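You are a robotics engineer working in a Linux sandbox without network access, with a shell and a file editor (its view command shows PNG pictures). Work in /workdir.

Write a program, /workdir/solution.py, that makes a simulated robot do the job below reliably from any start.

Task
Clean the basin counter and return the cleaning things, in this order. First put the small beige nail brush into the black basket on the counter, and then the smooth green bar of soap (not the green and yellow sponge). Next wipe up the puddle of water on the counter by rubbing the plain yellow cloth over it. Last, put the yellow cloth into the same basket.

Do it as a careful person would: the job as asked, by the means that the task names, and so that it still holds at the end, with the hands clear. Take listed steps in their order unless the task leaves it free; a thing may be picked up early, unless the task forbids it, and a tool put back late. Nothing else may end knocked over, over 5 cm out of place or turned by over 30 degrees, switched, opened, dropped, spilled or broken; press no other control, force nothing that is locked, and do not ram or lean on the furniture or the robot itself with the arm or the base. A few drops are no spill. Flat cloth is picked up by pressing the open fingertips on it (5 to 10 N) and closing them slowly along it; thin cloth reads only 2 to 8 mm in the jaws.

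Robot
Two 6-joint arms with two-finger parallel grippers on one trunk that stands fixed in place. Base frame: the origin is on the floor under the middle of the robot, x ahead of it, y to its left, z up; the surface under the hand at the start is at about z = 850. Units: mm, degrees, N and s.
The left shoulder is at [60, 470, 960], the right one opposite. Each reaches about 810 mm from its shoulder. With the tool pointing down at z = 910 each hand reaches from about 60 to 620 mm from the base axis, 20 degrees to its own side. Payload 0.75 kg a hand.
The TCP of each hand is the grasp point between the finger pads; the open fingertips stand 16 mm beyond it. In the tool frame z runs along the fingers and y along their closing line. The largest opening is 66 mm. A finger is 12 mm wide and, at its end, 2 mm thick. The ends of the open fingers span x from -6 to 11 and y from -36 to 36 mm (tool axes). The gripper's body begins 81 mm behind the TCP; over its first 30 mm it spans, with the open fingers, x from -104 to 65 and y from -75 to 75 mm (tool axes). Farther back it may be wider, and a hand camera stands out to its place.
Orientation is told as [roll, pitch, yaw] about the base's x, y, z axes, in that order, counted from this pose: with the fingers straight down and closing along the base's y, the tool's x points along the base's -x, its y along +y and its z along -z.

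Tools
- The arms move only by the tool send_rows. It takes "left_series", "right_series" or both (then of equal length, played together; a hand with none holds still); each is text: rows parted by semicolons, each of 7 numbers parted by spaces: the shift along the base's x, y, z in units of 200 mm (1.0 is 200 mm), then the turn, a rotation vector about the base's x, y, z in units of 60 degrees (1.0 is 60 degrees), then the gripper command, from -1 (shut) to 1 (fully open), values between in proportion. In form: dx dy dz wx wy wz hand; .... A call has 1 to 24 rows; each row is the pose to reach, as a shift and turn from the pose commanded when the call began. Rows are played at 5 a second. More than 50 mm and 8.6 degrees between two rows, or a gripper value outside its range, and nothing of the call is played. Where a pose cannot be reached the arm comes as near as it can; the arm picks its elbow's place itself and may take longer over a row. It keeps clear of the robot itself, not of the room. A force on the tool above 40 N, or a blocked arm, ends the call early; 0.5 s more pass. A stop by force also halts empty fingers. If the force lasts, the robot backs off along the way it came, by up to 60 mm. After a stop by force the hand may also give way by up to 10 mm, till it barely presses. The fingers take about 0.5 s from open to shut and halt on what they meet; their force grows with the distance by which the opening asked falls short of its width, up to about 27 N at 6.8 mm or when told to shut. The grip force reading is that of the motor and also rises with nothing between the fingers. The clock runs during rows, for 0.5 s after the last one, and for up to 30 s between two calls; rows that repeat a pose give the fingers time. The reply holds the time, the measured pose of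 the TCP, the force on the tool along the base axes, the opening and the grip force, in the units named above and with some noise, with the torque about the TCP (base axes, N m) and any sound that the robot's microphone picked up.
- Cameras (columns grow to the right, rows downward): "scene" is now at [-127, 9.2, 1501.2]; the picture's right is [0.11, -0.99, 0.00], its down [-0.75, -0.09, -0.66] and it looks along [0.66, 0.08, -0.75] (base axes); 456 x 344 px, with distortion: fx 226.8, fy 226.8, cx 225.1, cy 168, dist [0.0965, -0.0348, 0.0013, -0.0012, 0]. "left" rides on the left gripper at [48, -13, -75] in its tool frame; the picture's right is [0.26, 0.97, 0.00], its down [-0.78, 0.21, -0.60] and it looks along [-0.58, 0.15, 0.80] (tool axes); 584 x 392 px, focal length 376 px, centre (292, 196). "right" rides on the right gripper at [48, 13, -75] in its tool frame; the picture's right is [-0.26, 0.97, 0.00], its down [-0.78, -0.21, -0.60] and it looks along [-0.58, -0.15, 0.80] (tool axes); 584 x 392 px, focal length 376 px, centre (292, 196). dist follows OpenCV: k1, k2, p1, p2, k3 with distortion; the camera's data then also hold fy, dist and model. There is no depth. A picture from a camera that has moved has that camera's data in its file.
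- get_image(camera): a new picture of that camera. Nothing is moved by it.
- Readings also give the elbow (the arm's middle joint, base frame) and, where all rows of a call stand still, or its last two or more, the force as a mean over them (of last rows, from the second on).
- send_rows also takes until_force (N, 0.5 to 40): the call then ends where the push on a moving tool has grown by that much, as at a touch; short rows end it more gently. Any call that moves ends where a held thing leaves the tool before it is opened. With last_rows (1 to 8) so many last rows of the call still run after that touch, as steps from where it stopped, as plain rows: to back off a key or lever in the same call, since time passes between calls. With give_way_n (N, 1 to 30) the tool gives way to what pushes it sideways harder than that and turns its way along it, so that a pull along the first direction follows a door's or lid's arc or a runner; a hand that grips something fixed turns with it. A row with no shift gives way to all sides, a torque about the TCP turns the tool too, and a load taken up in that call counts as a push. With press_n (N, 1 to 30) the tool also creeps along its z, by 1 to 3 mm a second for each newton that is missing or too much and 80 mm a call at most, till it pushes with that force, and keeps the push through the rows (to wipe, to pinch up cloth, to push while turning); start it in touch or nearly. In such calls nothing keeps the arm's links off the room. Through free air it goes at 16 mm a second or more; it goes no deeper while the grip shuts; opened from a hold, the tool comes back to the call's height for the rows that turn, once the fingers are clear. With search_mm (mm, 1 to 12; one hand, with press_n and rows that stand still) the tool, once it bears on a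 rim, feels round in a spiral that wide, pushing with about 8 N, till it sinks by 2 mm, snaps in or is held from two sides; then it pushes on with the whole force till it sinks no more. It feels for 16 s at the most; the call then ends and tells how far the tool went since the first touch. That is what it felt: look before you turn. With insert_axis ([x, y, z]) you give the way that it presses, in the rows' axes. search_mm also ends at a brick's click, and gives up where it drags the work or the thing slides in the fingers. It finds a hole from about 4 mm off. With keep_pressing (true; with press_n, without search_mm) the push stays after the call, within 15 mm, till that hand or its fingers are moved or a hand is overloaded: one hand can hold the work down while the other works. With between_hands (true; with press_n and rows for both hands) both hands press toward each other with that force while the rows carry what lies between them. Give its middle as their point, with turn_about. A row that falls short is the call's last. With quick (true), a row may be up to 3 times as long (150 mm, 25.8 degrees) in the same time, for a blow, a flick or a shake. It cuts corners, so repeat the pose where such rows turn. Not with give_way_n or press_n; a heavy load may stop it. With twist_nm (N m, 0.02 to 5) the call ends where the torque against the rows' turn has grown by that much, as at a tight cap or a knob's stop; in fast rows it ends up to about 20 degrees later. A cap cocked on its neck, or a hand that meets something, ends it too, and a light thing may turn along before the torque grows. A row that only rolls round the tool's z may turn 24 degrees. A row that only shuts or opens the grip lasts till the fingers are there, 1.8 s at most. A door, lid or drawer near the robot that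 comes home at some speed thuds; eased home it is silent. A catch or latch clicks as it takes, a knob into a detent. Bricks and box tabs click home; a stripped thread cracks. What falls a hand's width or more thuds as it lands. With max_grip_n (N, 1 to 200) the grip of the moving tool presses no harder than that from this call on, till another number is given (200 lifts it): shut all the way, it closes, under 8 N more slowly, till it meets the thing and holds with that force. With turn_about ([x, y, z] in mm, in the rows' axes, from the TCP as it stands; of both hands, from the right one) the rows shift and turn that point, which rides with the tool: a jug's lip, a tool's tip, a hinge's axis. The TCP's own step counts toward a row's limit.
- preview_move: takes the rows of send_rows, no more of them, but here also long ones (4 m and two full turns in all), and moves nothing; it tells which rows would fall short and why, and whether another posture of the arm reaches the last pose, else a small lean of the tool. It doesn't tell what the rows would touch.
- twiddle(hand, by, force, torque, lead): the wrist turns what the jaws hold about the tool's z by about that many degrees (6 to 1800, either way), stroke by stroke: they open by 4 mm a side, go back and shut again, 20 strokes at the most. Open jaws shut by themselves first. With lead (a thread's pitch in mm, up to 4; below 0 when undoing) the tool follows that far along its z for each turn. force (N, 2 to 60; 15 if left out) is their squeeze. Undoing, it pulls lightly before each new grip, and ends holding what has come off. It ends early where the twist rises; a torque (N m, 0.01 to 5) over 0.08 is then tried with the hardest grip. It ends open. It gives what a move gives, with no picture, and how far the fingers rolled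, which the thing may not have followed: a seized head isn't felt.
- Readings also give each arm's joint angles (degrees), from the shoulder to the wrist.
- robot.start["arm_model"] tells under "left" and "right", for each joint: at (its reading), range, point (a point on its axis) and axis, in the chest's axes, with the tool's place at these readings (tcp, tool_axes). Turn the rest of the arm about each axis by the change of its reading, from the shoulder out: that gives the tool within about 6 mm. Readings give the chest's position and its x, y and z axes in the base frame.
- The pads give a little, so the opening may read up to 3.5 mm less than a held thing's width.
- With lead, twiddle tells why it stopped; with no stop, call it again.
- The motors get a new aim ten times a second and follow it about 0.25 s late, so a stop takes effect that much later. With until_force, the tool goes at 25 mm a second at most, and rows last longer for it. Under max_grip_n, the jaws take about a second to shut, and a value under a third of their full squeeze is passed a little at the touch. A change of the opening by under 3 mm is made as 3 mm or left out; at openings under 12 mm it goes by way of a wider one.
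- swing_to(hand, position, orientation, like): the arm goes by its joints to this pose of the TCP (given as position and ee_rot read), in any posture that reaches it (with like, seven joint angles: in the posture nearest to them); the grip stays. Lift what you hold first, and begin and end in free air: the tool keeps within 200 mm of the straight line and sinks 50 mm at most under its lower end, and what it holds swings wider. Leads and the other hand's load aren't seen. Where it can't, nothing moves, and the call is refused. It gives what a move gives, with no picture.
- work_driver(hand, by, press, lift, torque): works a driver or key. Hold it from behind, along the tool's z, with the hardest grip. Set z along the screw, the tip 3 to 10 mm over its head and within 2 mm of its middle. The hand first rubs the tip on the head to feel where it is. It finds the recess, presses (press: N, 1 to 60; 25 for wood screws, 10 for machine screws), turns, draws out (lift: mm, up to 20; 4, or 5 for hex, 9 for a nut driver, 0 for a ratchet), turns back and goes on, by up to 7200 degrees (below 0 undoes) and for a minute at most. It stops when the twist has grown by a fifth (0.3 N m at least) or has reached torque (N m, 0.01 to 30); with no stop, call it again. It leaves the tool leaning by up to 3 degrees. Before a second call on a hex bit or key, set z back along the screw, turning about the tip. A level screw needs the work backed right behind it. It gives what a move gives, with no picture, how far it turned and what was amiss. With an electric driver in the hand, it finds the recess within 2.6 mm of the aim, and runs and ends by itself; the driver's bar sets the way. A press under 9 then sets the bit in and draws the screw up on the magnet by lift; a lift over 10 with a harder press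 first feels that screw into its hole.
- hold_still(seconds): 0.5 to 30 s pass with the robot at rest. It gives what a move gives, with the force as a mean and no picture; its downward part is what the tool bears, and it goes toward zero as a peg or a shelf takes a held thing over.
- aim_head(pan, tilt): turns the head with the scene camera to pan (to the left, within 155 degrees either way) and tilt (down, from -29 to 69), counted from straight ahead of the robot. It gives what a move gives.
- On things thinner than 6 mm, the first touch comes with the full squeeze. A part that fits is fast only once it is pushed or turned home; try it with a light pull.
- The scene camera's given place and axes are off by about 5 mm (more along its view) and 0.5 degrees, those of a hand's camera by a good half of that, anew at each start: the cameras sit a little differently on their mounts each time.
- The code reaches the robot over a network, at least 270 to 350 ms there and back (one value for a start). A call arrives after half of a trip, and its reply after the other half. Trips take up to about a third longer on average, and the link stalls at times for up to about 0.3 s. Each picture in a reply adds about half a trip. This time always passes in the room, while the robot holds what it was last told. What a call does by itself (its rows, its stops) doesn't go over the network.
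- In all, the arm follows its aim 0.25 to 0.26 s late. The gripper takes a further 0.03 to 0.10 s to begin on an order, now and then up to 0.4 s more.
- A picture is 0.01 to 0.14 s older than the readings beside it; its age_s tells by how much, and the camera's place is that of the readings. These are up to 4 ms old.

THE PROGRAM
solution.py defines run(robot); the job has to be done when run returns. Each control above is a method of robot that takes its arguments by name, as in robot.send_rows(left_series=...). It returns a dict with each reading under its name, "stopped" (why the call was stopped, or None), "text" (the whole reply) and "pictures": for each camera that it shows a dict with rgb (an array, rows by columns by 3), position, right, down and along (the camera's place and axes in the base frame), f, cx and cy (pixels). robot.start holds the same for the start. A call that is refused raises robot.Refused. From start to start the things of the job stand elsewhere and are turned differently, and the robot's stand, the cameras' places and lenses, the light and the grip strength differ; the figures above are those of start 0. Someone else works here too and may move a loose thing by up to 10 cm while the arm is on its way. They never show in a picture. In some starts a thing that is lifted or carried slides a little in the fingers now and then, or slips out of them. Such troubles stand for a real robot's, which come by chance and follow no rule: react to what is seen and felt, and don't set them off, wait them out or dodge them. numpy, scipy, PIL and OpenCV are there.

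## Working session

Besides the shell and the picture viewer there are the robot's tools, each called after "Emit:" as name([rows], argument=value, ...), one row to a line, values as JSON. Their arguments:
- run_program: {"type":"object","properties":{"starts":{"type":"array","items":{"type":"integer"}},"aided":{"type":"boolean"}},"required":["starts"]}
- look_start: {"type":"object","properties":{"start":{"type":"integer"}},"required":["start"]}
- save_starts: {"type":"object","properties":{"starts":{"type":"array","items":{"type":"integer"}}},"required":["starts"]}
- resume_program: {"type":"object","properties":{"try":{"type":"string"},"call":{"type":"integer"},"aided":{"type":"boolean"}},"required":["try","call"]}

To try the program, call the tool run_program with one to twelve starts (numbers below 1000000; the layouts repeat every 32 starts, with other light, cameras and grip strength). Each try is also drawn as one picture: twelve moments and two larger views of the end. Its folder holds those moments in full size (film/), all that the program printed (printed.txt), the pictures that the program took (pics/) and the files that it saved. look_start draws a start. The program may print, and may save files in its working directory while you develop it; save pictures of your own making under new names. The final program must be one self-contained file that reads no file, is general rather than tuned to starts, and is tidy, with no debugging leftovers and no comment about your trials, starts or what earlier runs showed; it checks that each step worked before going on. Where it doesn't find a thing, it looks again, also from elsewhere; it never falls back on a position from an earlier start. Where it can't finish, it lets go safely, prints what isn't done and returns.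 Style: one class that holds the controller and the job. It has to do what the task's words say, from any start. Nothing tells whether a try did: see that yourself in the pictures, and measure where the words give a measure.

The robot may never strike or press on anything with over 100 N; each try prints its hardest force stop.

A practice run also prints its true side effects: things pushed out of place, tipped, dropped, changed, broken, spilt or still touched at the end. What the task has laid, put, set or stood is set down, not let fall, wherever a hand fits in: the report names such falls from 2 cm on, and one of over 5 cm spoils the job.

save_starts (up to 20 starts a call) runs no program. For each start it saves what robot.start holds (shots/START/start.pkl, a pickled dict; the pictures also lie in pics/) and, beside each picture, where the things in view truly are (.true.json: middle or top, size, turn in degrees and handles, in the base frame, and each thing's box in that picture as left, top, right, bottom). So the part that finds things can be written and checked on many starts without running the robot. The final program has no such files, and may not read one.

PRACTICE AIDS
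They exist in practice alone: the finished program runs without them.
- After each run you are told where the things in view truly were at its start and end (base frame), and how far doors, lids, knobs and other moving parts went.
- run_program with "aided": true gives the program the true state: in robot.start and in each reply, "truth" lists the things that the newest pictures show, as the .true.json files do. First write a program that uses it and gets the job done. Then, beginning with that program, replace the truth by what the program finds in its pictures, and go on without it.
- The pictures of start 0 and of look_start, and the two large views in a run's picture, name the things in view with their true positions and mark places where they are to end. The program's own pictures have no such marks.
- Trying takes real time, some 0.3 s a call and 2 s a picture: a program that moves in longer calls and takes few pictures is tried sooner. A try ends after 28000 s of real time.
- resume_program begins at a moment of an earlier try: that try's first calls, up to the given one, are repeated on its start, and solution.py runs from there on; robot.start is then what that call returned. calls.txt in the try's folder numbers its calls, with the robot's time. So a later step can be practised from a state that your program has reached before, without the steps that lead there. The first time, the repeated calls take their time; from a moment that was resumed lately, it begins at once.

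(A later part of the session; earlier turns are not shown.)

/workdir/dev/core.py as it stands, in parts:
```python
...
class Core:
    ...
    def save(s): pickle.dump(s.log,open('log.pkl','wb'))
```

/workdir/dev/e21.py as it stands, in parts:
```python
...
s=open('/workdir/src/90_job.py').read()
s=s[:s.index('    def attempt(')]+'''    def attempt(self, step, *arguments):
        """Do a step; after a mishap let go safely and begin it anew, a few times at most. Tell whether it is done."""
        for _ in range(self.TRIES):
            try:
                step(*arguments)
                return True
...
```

Emit:
run_program(starts=[100,101,102,103,104,105,106,107,108,109,110,111])

```text
start 100: the program ran to its end; ended at 345 s after 160 calls; force stops 0; side effects: none; picture: runs/031_start100/film.png
truly, at the start (base frame, mm): nail brush middle [348.0, 441.0, 867.0], turned 139.0 degrees; bar of soap middle [661.0, 302.0, 865.0], turned -59.0 degrees; yellow duster middle [467.0, 318.0, 865.0], its own corners [[411.0, 311.0, 851.0], [478.0, 320.0, 851.0], [595.0, 297.0, 852.0], [442.0, 418.0, 852.0]], 42% lying open; cleaning basket middle [485.0, 740.0, 923.0], turned -160.0 degrees
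truly, at the end (base frame, mm): nail brush middle [442.0, 701.0, 871.0], turned -69.0 degrees; bar of soap middle [496.0, 764.0, 869.0], turned 109.0 degrees; yellow duster middle [467.0, 719.0, 889.0], its own corners [[425.0, 685.0, 880.0], [453.0, 729.0, 857.0], [524.0, 728.0, 872.0], [431.0, 800.0, 855.0]], 26% lying open; cleaning basket middle [485.0, 740.0, 923.0], turned -160.0 degrees; checked cloth middle [616.0, 773.0, 871.0], its own corners [[582.0, 658.0, 867.0], [525.0, 857.0, 855.0], [565.0, 849.0, 858.0], [609.0, 659.0, 904.0]], 44% lying open
truly, parts that move: top left drawer slides from 0 (shut) to 420 (open) mm: 0 at the start, 0 to 0 on the way, 0 at the end; fan switch turns from 8 (shut) to -8 (open) degrees: 8 at the start, 8 to 8 on the way, 8 at the end; mirror light switch turns from 8 (shut) to -8 (open) degrees: -8 at the start, -8 to -8 on the way, -8 at the end; room light switch turns from 8 (shut) to -8 (open) degrees: -8 at the start, -8 to -8 on the way, -8 at the end; left cupboard door turns from 0 (shut) to 100 (open) degrees: 0 at the start, 0 to 0 on the way, 0 at the end
All done.

start 101: the program ran to its end; ended at 347 s after 163 calls; force stops 0; side effects: none; picture: runs/031_start101/film.png
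truly, at the start (base frame, mm): nail brush middle [369.0, 449.0, 867.0], turned 102.0 degrees; bar of soap middle [701.0, 291.0, 865.0], turned -43.0 degrees; yellow duster middle [467.0, 318.0, 865.0], its own corners [[411.0, 311.0, 851.0], [478.0, 320.0, 851.0], [595.0, 297.0, 852.0], [442.0, 418.0, 852.0]], 42% lying open; cleaning basket middle [470.0, 763.0, 923.0], turned 177.0 degrees
truly, at the end (base frame, mm): nail brush middle [416.0, 740.0, 871.0], turned -93.0 degrees; cleaning basket top [470.0, 763.0, 854.0], turned 177.0 degrees; bar of soap middle [488.0, 786.0, 869.0], turned 85.0 degrees; yellow duster middle [450.0, 751.0, 891.0], its own corners [[398.0, 729.0, 855.0], [466.0, 761.0, 883.0], [471.0, 732.0, 865.0], [462.0, 787.0, 877.0]], 21% lying open; cleaning basket middle [470.0, 763.0, 923.0], turned 177.0 degrees; checked cloth middle [603.0, 743.0, 871.0], its own corners [[528.0, 650.0, 868.0], [552.0, 855.0, 855.0], [588.0, 835.0, 858.0], [553.0, 640.0, 904.0]], 44% lying open
truly, parts that move: top left drawer slides from 0 (shut) to 420 (open) mm: 0 at the start, 0 to 0 on the way, 0 at the end; fan switch turns from 8 (shut) to -8 (open) degrees: 8 at the start, 8 to 8 on the way, 8 at the end; mirror light switch turns from 8 (shut) to -8 (open) degrees: -8 at the start, -8 to -8 on the way, -8 at the end; room light switch turns from 8 (shut) to -8 (open) degrees: -8 at the start, -8 to -8 on the way, -8 at the end; basin tap turns from 0 (shut) to 90 (open) degrees: 0 at the start, 0 to 0 on the way, 0 at the end; left cupboard door turns from 0 (shut) to 100 (open) degrees: 0 at the start, 0 to 0 on the way, 0 at the end
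All done.

start 102: the program ran to its end; ended at 349 s after 161 calls; force stops 0; side effects: none; picture: runs/031_start102/film.png
truly, at the start (base frame, mm): nail brush middle [308.0, 444.0, 867.0], turned -119.0 degrees; cleaning basket top [416.0, 690.0, 854.0], turned -167.0 degrees; bar of soap middle [545.0, 275.0, 865.0], turned -167.0 degrees; yellow duster middle [367.0, 268.0, 865.0], its own corners [[311.0, 261.0, 851.0], [378.0, 270.0, 851.0], [495.0, 247.0, 852.0], [342.0, 368.0, 852.0]], 42% lying open; cleaning basket middle [416.0, 690.0, 923.0], turned -167.0 degrees; sponge middle [530.0, 370.0, 866.0]
truly, at the end (base frame, mm): nail brush middle [357.0, 707.0, 871.0], turned -79.0 degrees; bar of soap middle [429.0, 654.0, 869.0], turned -78.0 degrees; yellow duster middle [412.0, 679.0, 886.0], its own corners [[337.0, 664.0, 877.0], [433.0, 707.0, 860.0], [437.0, 672.0, 885.0], [352.0, 681.0, 889.0]], 19% lying open; cleaning basket middle [416.0, 690.0, 923.0], turned -167.0 degrees; checked cloth middle [550.0, 707.0, 871.0], its own corners [[502.0, 597.0, 867.0], [470.0, 802.0, 855.0], [511.0, 787.0, 859.0], [529.0, 594.0, 904.0]], 44% lying open
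truly, parts that move: top left drawer slides from 0 (shut) to 420 (open) mm: 0 at the start, 0 to 0 on the way, 0 at the end; fan switch turns from 8 (shut) to -8 (open) degrees: 8 at the start, 8 to 8 on the way, 8 at the end; mirror light switch turns from 8 (shut) to -8 (open) degrees: -8 at the start, -8 to -8 on the way, -8 at the end; room light switch turns from 8 (shut) to -8 (open) degrees: -8 at the start, -8 to -8 on the way, -8 at the end; left cupboard door turns from 0 (shut) to 100 (open) degrees: 0 at the start, 0 to 0 on the way, 0 at the end
All done.

start 103: the program ran to its end; ended at 341 s after 156 calls; force stops 0; side effects: none; picture: runs/031_start103/film.png
truly, at the start (base frame, mm): nail brush middle [345.0, 453.0, 867.0], turned -154.0 degrees; cleaning basket top [376.0, 717.0, 854.0], turned 77.0 degrees; bar of soap middle [662.0, 310.0, 865.0], turned 39.0 degrees; yellow duster middle [417.0, 318.0, 865.0], its own corners [[361.0, 311.0, 851.0], [428.0, 320.0, 851.0], [545.0, 297.0, 852.0], [392.0, 418.0, 852.0]], 42% lying open; cleaning basket middle [376.0, 717.0, 923.0], turned 77.0 degrees; checked cloth middle [334.0, 589.0, 871.0], its own corners [[254.0, 679.0, 870.0], [453.0, 620.0, 855.0], [426.0, 589.0, 857.0], [241.0, 656.0, 905.0]], 44% lying open
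truly, at the end (base frame, mm): nail brush middle [381.0, 766.0, 871.0], turned 164.0 degrees; bar of soap middle [391.0, 691.0, 869.0], turned -11.0 degrees; yellow duster middle [360.0, 722.0, 881.0], its own corners [[382.0, 688.0, 885.0], [391.0, 744.0, 868.0], [365.0, 751.0, 875.0], [342.0, 649.0, 855.0]], 16% lying open; cleaning basket middle [376.0, 717.0, 923.0], turned 77.0 degrees; checked cloth middle [334.0, 589.0, 871.0], its own corners [[254.0, 679.0, 870.0], [453.0, 620.0, 855.0], [426.0, 589.0, 857.0], [241.0, 656.0, 904.0]], 44% lying open
truly, parts that move: top left drawer slides from 0 (shut) to 420 (open) mm: 0 at the start, 0 to 0 on the way, 0 at the end; fan switch turns from 8 (shut) to -8 (open) degrees: 8 at the start, 8 to 8 on the way, 8 at the end; mirror light switch turns from 8 (shut) to -8 (open) degrees: -8 at the start, -8 to -8 on the way, -8 at the end; room light switch turns from 8 (shut) to -8 (open) degrees: -8 at the start, -8 to -8 on the way, -8 at the end; basin tap turns from 0 (shut) to 90 (open) degrees: 0 at the start, 0 to 0 on the way, 0 at the end; left cupboard door turns from 0 (shut) to 100 (open) degrees: 0 at the start, 0 to 0 on the way, 0 at the end
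All done.

start 104: the program ran to its end; ended at 402 s after 186 calls; force stops 0; side effects: none; picture: runs/031_start104/film.png
truly, at the start (base frame, mm): nail brush middle [326.0, 441.0, 867.0], turned 158.0 degrees; bar of soap middle [582.0, 230.0, 865.0], turned -11.0 degrees; yellow duster middle [367.0, 268.0, 865.0], its own corners [[311.0, 261.0, 851.0], [378.0, 270.0, 851.0], [495.0, 247.0, 852.0], [342.0, 368.0, 852.0]], 42% lying open; cleaning basket middle [445.0, 672.0, 923.0], turned 6.0 degrees; sponge middle [530.0, 370.0, 866.0]; checked cloth middle [310.0, 671.0, 871.0], its own corners [[370.0, 774.0, 867.0], [379.0, 567.0, 855.0], [341.0, 584.0, 858.0], [344.0, 780.0, 904.0]], 44% lying open
truly, at the end (base frame, mm): nail brush middle [494.0, 652.0, 871.0], turned -83.0 degrees; cleaning basket top [445.0, 672.0, 854.0], turned 6.0 degrees; bar of soap middle [422.0, 654.0, 869.0], turned 97.0 degrees; yellow duster middle [437.0, 672.0, 888.0], its own corners [[400.0, 649.0, 880.0], [473.0, 687.0, 857.0], [488.0, 682.0, 894.0], [363.0, 669.0, 857.0]], 21% lying open; cleaning basket middle [445.0, 672.0, 923.0], turned 6.0 degrees; checked cloth middle [310.0, 671.0, 871.0], its own corners [[370.0, 774.0, 867.0], [379.0, 567.0, 855.0], [341.0, 584.0, 858.0], [344.0, 780.0, 904.0]], 44% lying open; sponge middle [530.0, 370.0, 866.0]
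truly, parts that move: top left drawer slides from 0 (shut) to 420 (open) mm: 0 at the start, 0 to 0 on the way, 0 at the end; washer water valve turns from 0 (shut) to 90 (open) degrees: -0 at the start, -0 to -0 on the way, -0 at the end; fan switch turns from 8 (shut) to -8 (open) degrees: 8 at the start, 8 to 8 on the way, 8 at the end; mirror light switch turns from 8 (shut) to -8 (open) degrees: -8 at the start, -8 to -8 on the way, -8 at the end; room light switch turns from 8 (shut) to -8 (open) degrees: -8 at the start, -8 to -8 on the way, -8 at the end; basin tap turns from 0 (shut) to 90 (open) degrees: 0 at the start, 0 to 0 on the way, 0 at the end; left cupboard door turns from 0 (shut) to 100 (open) degrees: 0 at the start, 0 to 0 on the way, 0 at the end
Mishap: a move was stopped (stopped in row 11 (left hand): the held thing left the tool; the commanded pose is now the measured one).
All done.

start 105: the program ran to its end; ended at 324 s after 153 calls; force stops 0; side effects: none; picture: runs/031_start105/film.png
truly, at the start (base frame, mm): nail brush middle [485.0, 398.0, 867.0], turned 147.0 degrees; bar of soap middle [606.0, 237.0, 865.0], turned -180.0 degrees; yellow duster middle [466.0, 268.0, 865.0], its own corners [[411.0, 262.0, 851.0], [479.0, 271.0, 851.0], [569.0, 257.0, 891.0], [436.0, 371.0, 851.0]], 42% lying open; cleaning basket middle [480.0, 618.0, 923.0], turned -7.0 degrees
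truly, at the end (base frame, mm): nail brush middle [523.0, 578.0, 871.0], turned -97.0 degrees; bar of soap middle [457.0, 615.0, 869.0], turned -97.0 degrees; yellow duster middle [458.0, 593.0, 887.0], its own corners [[394.0, 593.0, 862.0], [475.0, 595.0, 891.0], [509.0, 613.0, 869.0], [492.0, 653.0, 862.0]], 23% lying open; cleaning basket middle [478.0, 618.0, 923.0], turned -7.0 degrees; checked cloth middle [347.0, 648.0, 870.0], its own corners [[429.0, 735.0, 866.0], [390.0, 532.0, 855.0], [355.0, 555.0, 859.0], [405.0, 746.0, 903.0]], 44% lying open
truly, parts that move: top left drawer slides from 0 (shut) to 420 (open) mm: 0 at the start, 0 to 0 on the way, 0 at the end; left cupboard door turns from 0 (shut) to 100 (open) degrees: 0 at the start, 0 to 0 on the way, 0 at the end
All done.

start 106: the program ran to its end; ended at 335 s after 150 calls; force stops 0; side effects: none; picture: runs/031_start106/film.png
truly, at the start (base frame, mm): nail brush middle [286.0, 375.0, 867.0], turned 18.0 degrees; bar of soap middle [578.0, 245.0, 865.0], turned -147.0 degrees; yellow duster middle [416.0, 269.0, 865.0], its own corners [[361.0, 262.0, 851.0], [428.0, 270.0, 851.0], [535.0, 243.0, 866.0], [391.0, 370.0, 851.0]], 43% lying open; cleaning basket middle [432.0, 657.0, 923.0], turned -148.0 degrees; sponge middle [580.0, 370.0, 866.0]
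truly, at the end (base frame, mm): nail brush middle [373.0, 648.0, 871.0], turned -58.0 degrees; cleaning basket top [432.0, 657.0, 854.0], turned -148.0 degrees; yellow duster middle [432.0, 656.0, 888.0], its own corners [[439.0, 624.0, 855.0], [433.0, 657.0, 882.0], [381.0, 716.0, 856.0], [404.0, 646.0, 888.0]], 26% lying open; cleaning basket middle [432.0, 657.0, 923.0], turned -148.0 degrees; checked cloth middle [552.0, 718.0, 871.0], its own corners [[544.0, 598.0, 867.0], [445.0, 780.0, 855.0], [487.0, 782.0, 858.0], [570.0, 605.0, 904.0]], 44% lying open
truly, parts that move: glass spray trigger turns from 0 (shut) to 20 (open) degrees: -0 at the start, -0 to -0 on the way, -0 at the end; top left drawer slides from 0 (shut) to 420 (open) mm: 0 at the start, 0 to 0 on the way, 0 at the end; fan switch turns from 8 (shut) to -8 (open) degrees: 8 at the start, 8 to 8 on the way, 8 at the end; left cupboard door turns from 0 (shut) to 100 (open) degrees: 0 at the start, 0 to 0 on the way, 0 at the end
All done.

start 107: the program ran to its end; ended at 331 s after 157 calls; force stops 0; side effects: none; picture: runs/031_start107/film.png
truly, at the start (base frame, mm): nail brush middle [268.0, 398.0, 867.0], turned -94.0 degrees; cleaning basket top [349.0, 631.0, 854.0], turned -176.0 degrees; bar of soap middle [578.0, 279.0, 865.0], turned 5.0 degrees; yellow duster middle [367.0, 268.0, 865.0], its own corners [[311.0, 261.0, 851.0], [378.0, 270.0, 851.0], [495.0, 247.0, 852.0], [342.0, 368.0, 852.0]], 42% lying open; cleaning basket middle [349.0, 631.0, 923.0], turned -176.0 degrees; sponge middle [530.0, 370.0, 866.0]
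truly, at the end (base frame, mm): nail brush middle [299.0, 602.0, 871.0], turned 95.0 degrees; cleaning basket top [349.0, 631.0, 854.0], turned -177.0 degrees; bar of soap middle [363.0, 630.0, 869.0], turned 92.0 degrees; yellow duster middle [340.0, 619.0, 892.0], its own corners [[290.0, 547.0, 860.0], [287.0, 648.0, 889.0], [376.0, 615.0, 885.0], [320.0, 667.0, 855.0]], 25% lying open; cleaning basket middle [349.0, 631.0, 923.0], turned -177.0 degrees; checked cloth middle [484.0, 626.0, 871.0], its own corners [[420.0, 525.0, 867.0], [420.0, 732.0, 855.0], [458.0, 715.0, 858.0], [445.0, 518.0, 904.0]], 44% lying open
truly, parts that move: top left drawer slides from 0 (shut) to 420 (open) mm: 0 at the start, 0 to 0 on the way, 0 at the end; fan switch turns from 8 (shut) to -8 (open) degrees: 8 at the start, 8 to 8 on the way, 8 at the end; mirror light switch turns from 8 (shut) to -8 (open) degrees: -8 at the start, -8 to -8 on the way, -8 at the end; room light switch turns from 8 (shut) to -8 (open) degrees: -8 at the start, -8 to -8 on the way, -8 at the end; left cupboard door turns from 0 (shut) to 100 (open) degrees: 0 at the start, 0 to 0 on the way, 0 at the end
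All done.

start 108: the program ran to its end; ended at 342 s after 160 calls; force stops 0; side effects: none; picture: runs/031_start108/film.png
truly, at the start (base frame, mm): nail brush middle [389.0, 397.0, 867.0], turned 175.0 degrees; bar of soap middle [622.0, 198.0, 865.0], turned -47.0 degrees; yellow duster middle [417.0, 218.0, 865.0], its own corners [[361.0, 211.0, 851.0], [428.0, 220.0, 851.0], [545.0, 197.0, 852.0], [392.0, 318.0, 852.0]], 42% lying open; cleaning basket middle [494.0, 624.0, 923.0], turned 176.0 degrees; sponge middle [580.0, 320.0, 866.0]
truly, at the end (base frame, mm): nail brush middle [441.0, 603.0, 871.0], turned -95.0 degrees; cleaning basket top [494.0, 624.0, 854.0], turned 176.0 degrees; bar of soap middle [513.0, 645.0, 869.0], turned 85.0 degrees; yellow duster middle [478.0, 630.0, 894.0], its own corners [[421.0, 607.0, 873.0], [461.0, 644.0, 875.0], [494.0, 599.0, 855.0], [492.0, 685.0, 875.0]], 23% lying open; cleaning basket middle [494.0, 624.0, 923.0], turned 176.0 degrees; checked cloth middle [627.0, 602.0, 871.0], its own corners [[550.0, 510.0, 867.0], [578.0, 715.0, 855.0], [613.0, 694.0, 859.0], [575.0, 500.0, 904.0]], 44% lying open
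truly, parts that move: top left drawer slides from 0 (shut) to 420 (open) mm: 0 at the start, 0 to 0 on the way, 0 at the end; glass spray trigger turns from 0 (shut) to 20 (open) degrees: -0 at the start, -0 to -0 on the way, -0 at the end; fan switch turns from 8 (shut) to -8 (open) degrees: 8 at the start, 8 to 8 on the way, 8 at the end; mirror light switch turns from 8 (shut) to -8 (open) degrees: -8 at the start, -8 to -8 on the way, -8 at the end; room light switch turns from 8 (shut) to -8 (open) degrees: -8 at the start, -8 to -8 on the way, -8 at the end; washer water valve turns from 0 (shut) to 90 (open) degrees: -0 at the start, -0 to -0 on the way, -0 at the end; left cupboard door turns from 0 (shut) to 100 (open) degrees: 0 at the start, 0 to 0 on the way, 0 at the end
All done.

start 109: the program ran to its end; ended at 344 s after 160 calls; force stops 0; side effects: none; picture: runs/031_start109/film.png
truly, at the start (base frame, mm): nail brush middle [510.0, 392.0, 867.0], turned -22.0 degrees; bar of soap middle [683.0, 208.0, 865.0], turned 16.0 degrees; yellow duster middle [467.0, 218.0, 865.0], its own corners [[411.0, 211.0, 851.0], [478.0, 220.0, 851.0], [595.0, 197.0, 852.0], [442.0, 318.0, 852.0]], 42% lying open; cleaning basket middle [453.0, 596.0, 923.0], turned 172.0 degrees
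truly, at the end (base frame, mm): nail brush middle [400.0, 580.0, 871.0], turned 85.0 degrees; cleaning basket top [453.0, 596.0, 854.0], turned 172.0 degrees; bar of soap middle [482.0, 619.0, 869.0], turned 83.0 degrees; yellow duster middle [435.0, 591.0, 892.0], its own corners [[389.0, 579.0, 889.0], [417.0, 629.0, 889.0], [451.0, 562.0, 855.0], [454.0, 666.0, 860.0]], 23% lying open; cleaning basket middle [453.0, 596.0, 923.0], turned 172.0 degrees; checked cloth middle [584.0, 564.0, 870.0], its own corners [[500.0, 478.0, 868.0], [543.0, 681.0, 855.0], [578.0, 657.0, 858.0], [524.0, 466.0, 905.0]], 44% lying open
truly, parts that move: top left drawer slides from 0 (shut) to 420 (open) mm: 0 at the start, 0 to 0 on the way, 0 at the end; fan switch turns from 8 (shut) to -8 (open) degrees: 8 at the start, 8 to 8 on the way, 8 at the end; mirror light switch turns from 8 (shut) to -8 (open) degrees: -8 at the start, -8 to -8 on the way, -8 at the end; room light switch turns from 8 (shut) to -8 (open) degrees: -8 at the start, -8 to -8 on the way, -8 at the end; left cupboard door turns from 0 (shut) to 100 (open) degrees: 0 at the start, 0 to 0 on the way, 0 at the end
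All done.

start 110: the program ran to its end; ended at 351 s after 161 calls; force stops 0; side effects: none; picture: runs/031_start110/film.png
truly, at the start (base frame, mm): nail brush middle [465.0, 429.0, 867.0], turned 95.0 degrees; bar of soap middle [597.0, 243.0, 865.0], turned -129.0 degrees; yellow duster middle [417.0, 268.0, 865.0], its own corners [[361.0, 261.0, 851.0], [428.0, 270.0, 851.0], [545.0, 247.0, 852.0], [392.0, 368.0, 852.0]], 42% lying open; cleaning basket middle [465.0, 713.0, 923.0], turned 173.0 degrees; sponge middle [580.0, 370.0, 866.0]
truly, at the end (base frame, mm): nail brush middle [413.0, 693.0, 871.0], turned -96.0 degrees; cleaning basket top [465.0, 713.0, 854.0], turned 173.0 degrees; bar of soap middle [491.0, 762.0, 869.0], turned -96.0 degrees; yellow duster middle [465.0, 728.0, 882.0], its own corners [[449.0, 702.0, 855.0], [471.0, 722.0, 876.0], [431.0, 705.0, 855.0], [384.0, 710.0, 885.0]], 20% lying open; cleaning basket middle [465.0, 713.0, 923.0], turned 173.0 degrees; checked cloth middle [596.0, 683.0, 871.0], its own corners [[515.0, 596.0, 867.0], [554.0, 799.0, 855.0], [588.0, 776.0, 859.0], [538.0, 585.0, 904.0]], 44% lying open
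truly, parts that move: top left drawer slides from 0 (shut) to 420 (open) mm: 0 at the start, 0 to 0 on the way, 0 at the end; fan switch turns from 8 (shut) to -8 (open) degrees: 8 at the start, 8 to 8 on the way, 8 at the end; left cupboard door turns from 0 (shut) to 100 (open) degrees: 0 at the start, 0 to 0 on the way, 0 at the end
All done.

start 111: the program ran to its end; ended at 362 s after 168 calls; force stops 0; side effects: none; picture: runs/031_start111/film.png
truly, at the start (base frame, mm): nail brush middle [239.0, 493.0, 867.0], turned 160.0 degrees; cleaning basket top [443.0, 671.0, 854.0], turned 89.0 degrees; bar of soap middle [634.0, 359.0, 865.0], turned 96.0 degrees; yellow duster middle [367.0, 318.0, 865.0], its own corners [[311.0, 311.0, 851.0], [378.0, 320.0, 851.0], [495.0, 297.0, 852.0], [342.0, 418.0, 852.0]], 42% lying open; cleaning basket middle [443.0, 671.0, 923.0], turned 89.0 degrees; checked cloth middle [427.0, 537.0, 870.0], its own corners [[332.0, 610.0, 865.0], [538.0, 591.0, 855.0], [518.0, 557.0, 858.0], [323.0, 585.0, 904.0]], 45% lying open; sponge middle [530.0, 420.0, 866.0]
truly, at the end (base frame, mm): nail brush middle [441.0, 720.0, 871.0], turned 179.0 degrees; cleaning basket top [443.0, 671.0, 854.0], turned 89.0 degrees; bar of soap middle [460.0, 651.0, 869.0], turned 176.0 degrees; yellow duster middle [448.0, 672.0, 890.0], its own corners [[438.0, 620.0, 878.0], [452.0, 685.0, 855.0], [447.0, 700.0, 876.0], [383.0, 701.0, 855.0]], 18% lying open; cleaning basket middle [443.0, 671.0, 923.0], turned 89.0 degrees; checked cloth middle [427.0, 537.0, 870.0], its own corners [[332.0, 610.0, 865.0], [538.0, 591.0, 855.0], [518.0, 557.0, 858.0], [323.0, 585.0, 904.0]], 45% lying open; sponge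 middle [530.0, 420.0, 866.0]
truly, parts that move: top left drawer slides from 0 (shut) to 420 (open) mm: 0 at the start, 0 to 0 on the way, 0 at the end; glass spray trigger turns from 0 (shut) to 20 (open) degrees: -0 at the start, -0 to -0 on the way, -0 at the end; fan switch turns from 8 (shut) to -8 (open) degrees: 8 at the start, 8 to 8 on the way, 8 at the end; mirror light switch turns from 8 (shut) to -8 (open) degrees: -8 at the start, -8 to -8 on the way, -8 at the end; room light switch turns from 8 (shut) to -8 (open) degrees: -8 at the start, -8 to -8 on the way, -8 at the end; washer water valve turns from 0 (shut) to 90 (open) degrees: -0 at the start, -0 to -0 on the way, -0 at the end; basin tap turns from 0 (shut) to 90 (open) degrees: 0 at the start, 0 to 0 on the way, 0 at the end; left cupboard door turns from 0 (shut) to 100 (open) degrees: 0 at the start, 0 to 0 on the way, 0 at the end
All done.
```

```bash
cd /workdir; ls runs | tail -15; ls runs/031_start104 runs/031_start104/pics | head -80; wc -l solution.py; md5sum solution.py
```

```text
029_start55
030_start55
030_start58
031_start100
031_start101
031_start102
031_start103
031_start104
031_start105
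031_start106
031_start107
031_start108
031_start109
031_start110
031_start111
runs/031_start104:
calls.txt
film
film.png
pics
printed.txt
solution.py

runs/031_start104/pics:
000_left.json
000_left.png
000_right.json
000_right.png
000_scene.json
000_scene.png
003_left.json
003_left.png
006_left.json
006_left.png
008_left.json
008_left.png
011_left.json
011_left.png
013_left.json
013_left.png
016_left.json
016_left.png
018_left.json
018_left.png
021_left.json
021_left.png
023_left.json
023_left.png
026_left.json
026_left.png
027_scene.json
027_scene.png
029_left.json
029_left.png
033_right.json
033_right.png
036_scene.json
036_scene.png
038_left.json
038_left.png
039_scene.json
039_scene.png
040_scene.json
040_scene.png
042_left.json
042_left.png
050_left.json
050_left.png
055_left.json
055_left.png
058_left.json
058_left.png
066_left.json
066_left.png
082_scene.json
082_scene.png
100_left.json
100_left.png
101_scene.json
101_scene.png
102_scene.json
102_scene.png
104_left.json
104_left.png
110_left.json
110_left.png
122_scene.json
122_scene.png
124_left.json
124_left.png
125_scene.json
125_scene.png
126_scene.json
126_scene.png
128_left.json
1257 solution.py
9e6e21ef86a11456b0f63d6499ae2367  solution.py
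```

```bash
cd /workdir; grep -n -i "left the tool" runs/031_start104/calls.txt | cut -c1-300; cat runs/031_start104/printed.txt | cut -c1-200 | head -30; head -5 runs/031_start104/calls.txt | cut -c1-250
```

```text
Mishap: a move was stopped (stopped in row 11 (left hand): the held thing left the tool; the commanded pose is now the measured one).
All done.
1 1.6 s aim_head
2 3.7 s send_rows
3 4.1 s get_image
4 6.2 s send_rows
5 6.5 s get_image
```

```bash
cd /workdir; cat > /tmp/mont.py <<'E'
import sys,glob,os
from PIL import Image, ImageDraw
kind=sys.argv[1]; out=sys.argv[2]; runs=sys.argv[3:]
W,H=438,294
M=Image.new('RGB',(W*4,H*((len(runs)+3)//4)))
for i,r in enumerate(runs):
    fs=sorted(glob.glob(r+'/pics/*_%s.png'%kind), key=lambda f:int(os.path.basename(f).split('_')[0]))
    im=Image.open(fs[-1]).convert('RGB').resize((W,H))
    ImageDraw.Draw(im).text((4,4),r.split('_')[-1]+' '+os.path.basename(fs[-1]),fill=(255,0,0))
    M.paste(im,((i%4)*W,(i//4)*H))
M.save(out)
E
python3 /tmp/mont.py right /tmp/m_right.png runs/031_start1*; python3 /tmp/mont.py left /tmp/m_left.png runs/031_start1*; python3 /tmp/mont.py scene /tmp/m_scene.png runs/031_start1*; cmp solution.py runs/031_start104/solution.py && echo same
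```

```text
same
```

View /tmp/m_right.png

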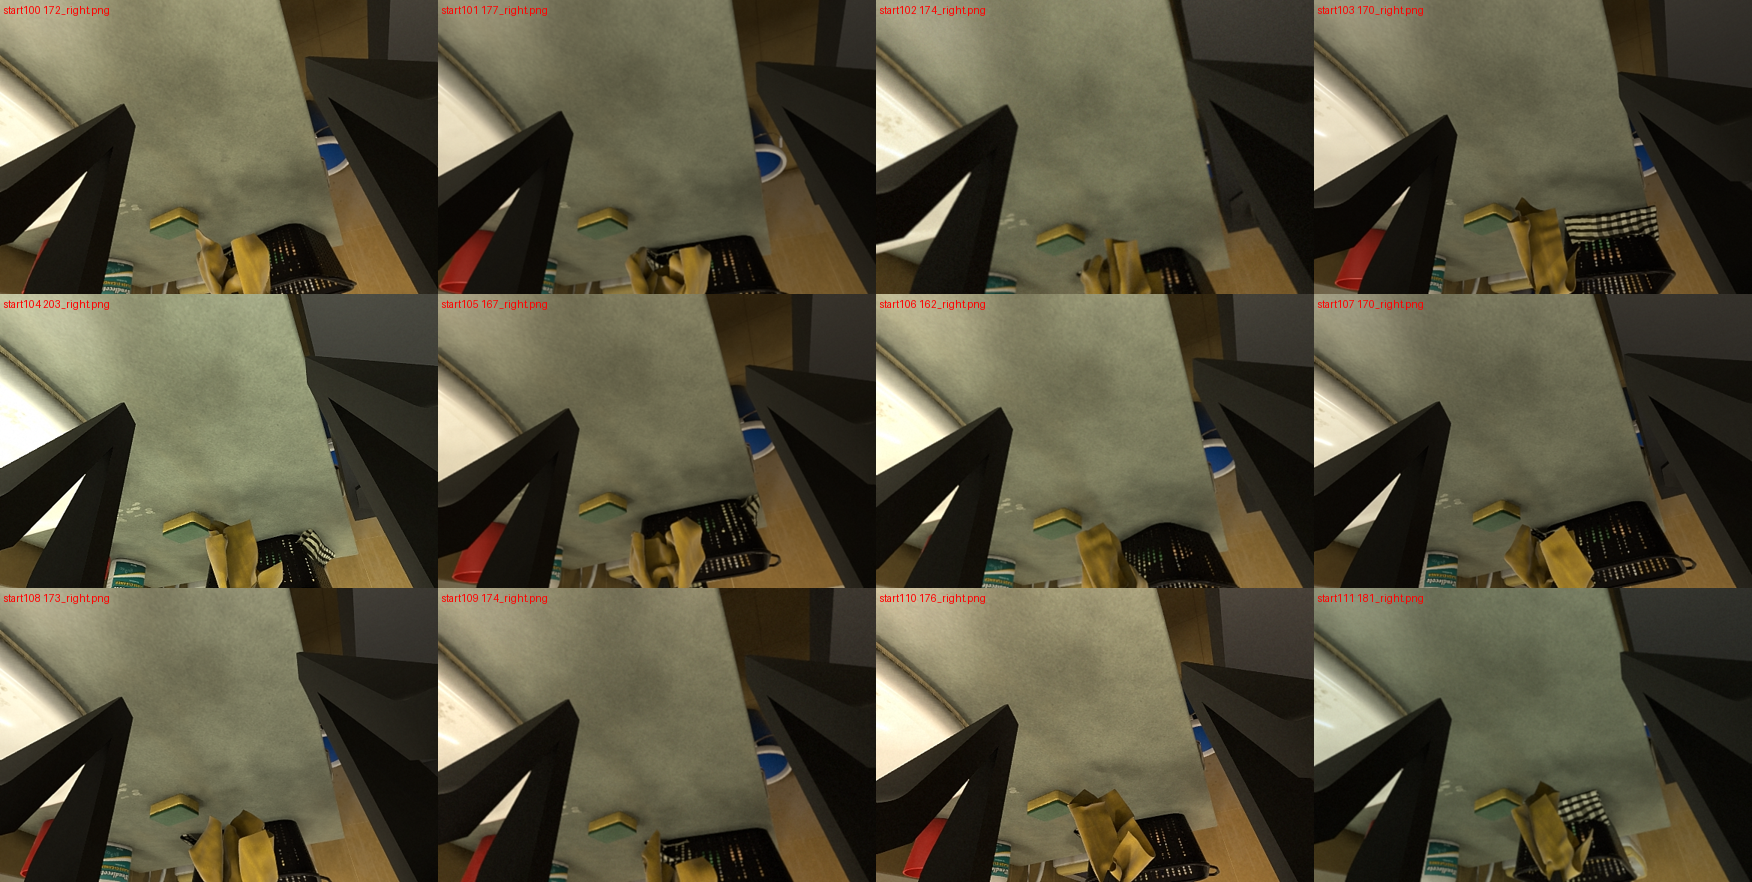

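View /tmp/m_left.png

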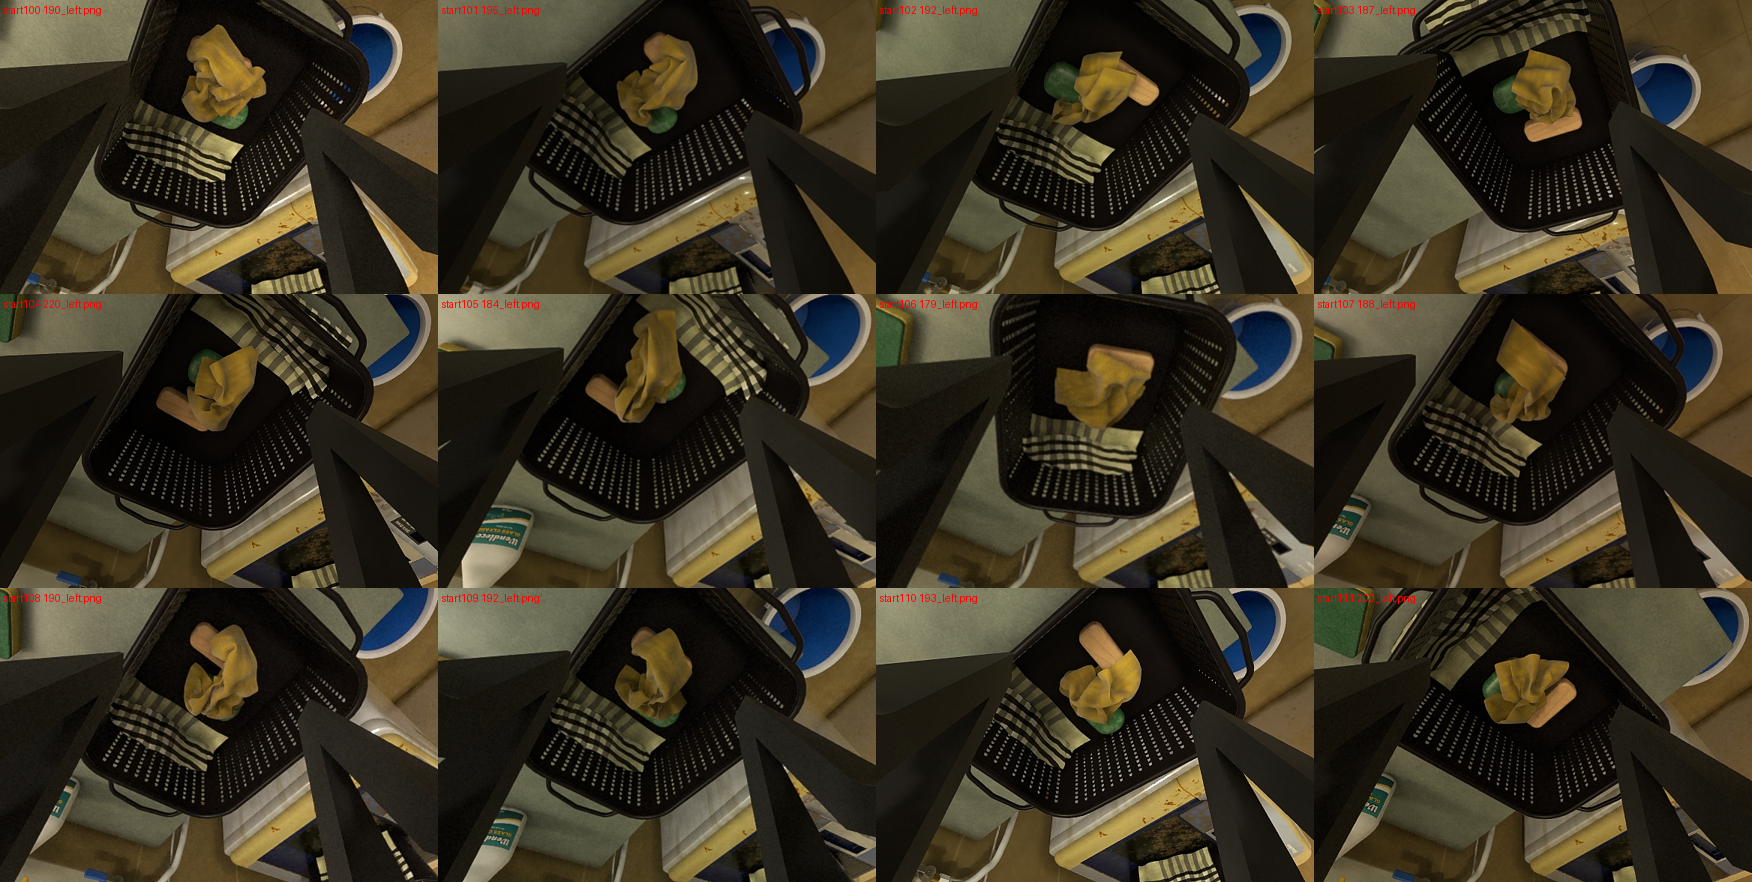

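```bash
cd /workdir; ls runs/031_start106/pics/*.png | xargs -n1 basename | tr '\n' ' '; echo; ls runs/031_start100/pics/*.png | xargs -n1 basename | tr '\n' ' '; echo; ls runs/031_start104/pics/*.png | xargs -n1 basename | tr '\n' ' '; echo
cat > /tmp/mont2.py <<'E'
import sys,glob,os
from PIL import Image, ImageDraw
out=sys.argv[1]; fs=sys.argv[2:]
W,H=438,294
M=Image.new('RGB',(W*4,H*((len(fs)+3)//4)))
for i,f in enumerate(fs):
    im=Image.open(f).convert('RGB').resize((W,H))
    ImageDraw.Draw(im).text((4,4),f.split('/')[1].split('_')[-1]+' '+os.path.basename(f),fill=(255,0,0))
    M.paste(im,((i%4)*W,(i//4)*H))
M.save(out)
E
python3 /tmp/mont2.py /tmp/m_before.png $(for r in runs/031_start1*; do ls $r/pics/*_right.png | sed -n 2p; done)
```

```text
000_left.png 000_right.png 000_scene.png 003_left.png 006_left.png 008_left.png 011_left.png 013_left.png 016_left.png 018_left.png 021_left.png 023_left.png 026_left.png 027_scene.png 029_left.png 033_right.png 036_scene.png 038_left.png 039_scene.png 040_scene.png 042_left.png 050_left.png 063_scene.png 080_left.png 081_scene.png 082_scene.png 084_left.png 089_left.png 102_scene.png 116_left.png 117_scene.png 118_scene.png 120_left.png 127_left.png 138_left.png 162_right.png 166_scene.png 179_left.png 180_scene.png 
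000_left.png 000_right.png 000_scene.png 003_left.png 006_left.png 008_left.png 011_left.png 013_left.png 016_left.png 018_left.png 021_left.png 023_left.png 026_left.png 027_scene.png 029_left.png 033_right.png 036_scene.png 038_left.png 039_scene.png 040_scene.png 042_left.png 050_left.png 067_scene.png 085_left.png 086_scene.png 087_scene.png 089_left.png 095_left.png 111_scene.png 126_left.png 127_scene.png 128_scene.png 130_left.png 137_left.png 149_left.png 172_right.png 177_scene.png 190_left.png 191_scene.png 
000_left.png 000_right.png 000_scene.png 003_left.png 006_left.png 008_left.png 011_left.png 013_left.png 016_left.png 018_left.png 021_left.png 023_left.png 026_left.png 027_scene.png 029_left.png 033_right.png 036_scene.png 038_left.png 039_scene.png 040_scene.png 042_left.png 050_left.png 055_left.png 058_left.png 066_left.png 082_scene.png 100_left.png 101_scene.png 102_scene.png 104_left.png 110_left.png 122_scene.png 124_left.png 125_scene.png 126_scene.png 128_left.png 133_left.png 145_scene.png 159_left.png 160_scene.png 161_scene.png 163_left.png 170_left.png 181_left.png 203_right.png 207_scene.png 220_left.png 221_scene.png 
```

View /tmp/m_before.png

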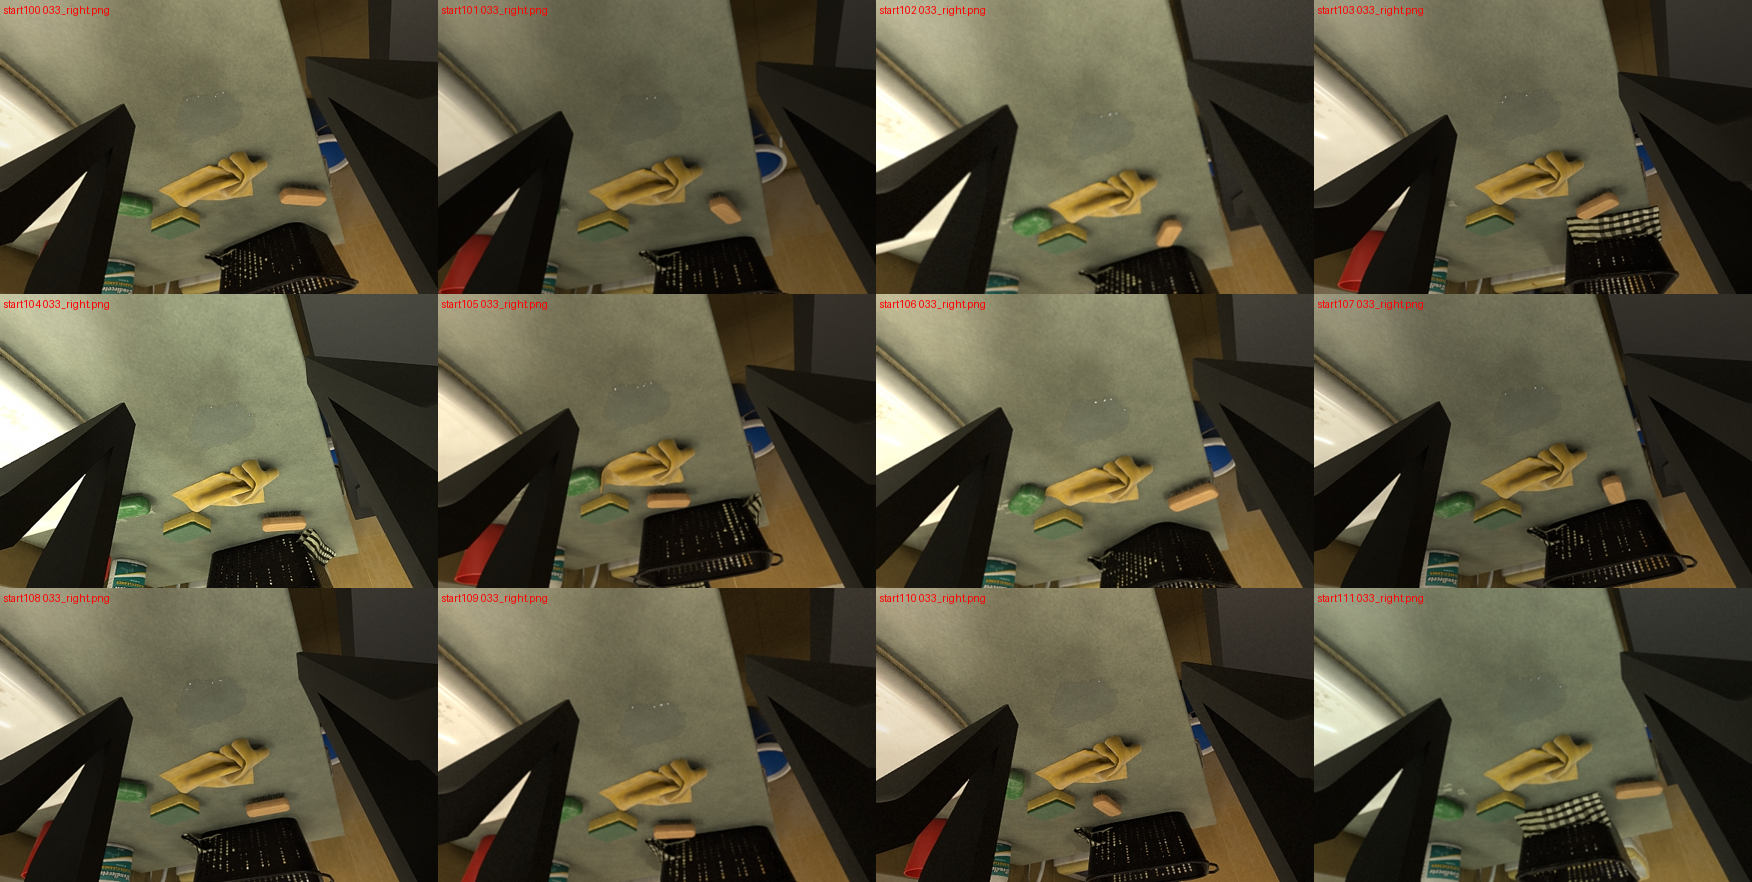

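```bash
cd /workdir; R=runs/031_start; python3 /tmp/mont2.py /tmp/m3.png ${R}106/pics/116_left.png ${R}106/pics/179_left.png ${R}100/pics/126_left.png ${R}100/pics/190_left.png ${R}104/pics/100_left.png ${R}104/pics/110_left.png ${R}104/pics/122_scene.png ${R}104/pics/124_left.png ${R}104/pics/126_scene.png ${R}104/pics/133_left.png ${R}104/pics/159_left.png ${R}104/pics/221_scene.png; sed -n 108,126p ${R}104/calls.txt | cut -c1-200
```

```text
108 205.5 s get_image
109 207.6 s send_rows
110 209.4 s send_rows
111 211.3 s send_rows
112 213.2 s send_rows
113 215.1 s send_rows
114 217.0 s send_rows
115 223.3 s send_rows
116 226.8 s send_rows
117 232.1 s send_rows
118 232.5 s get_image
119 235.8 s send_rows
120 237.6 s send_rows
121 239.5 s send_rows
122 241.4 s send_rows
123 243.3 s send_rows
124 245.2 s send_rows
125 247.2 s send_rows
126 249.6 s send_rows
```

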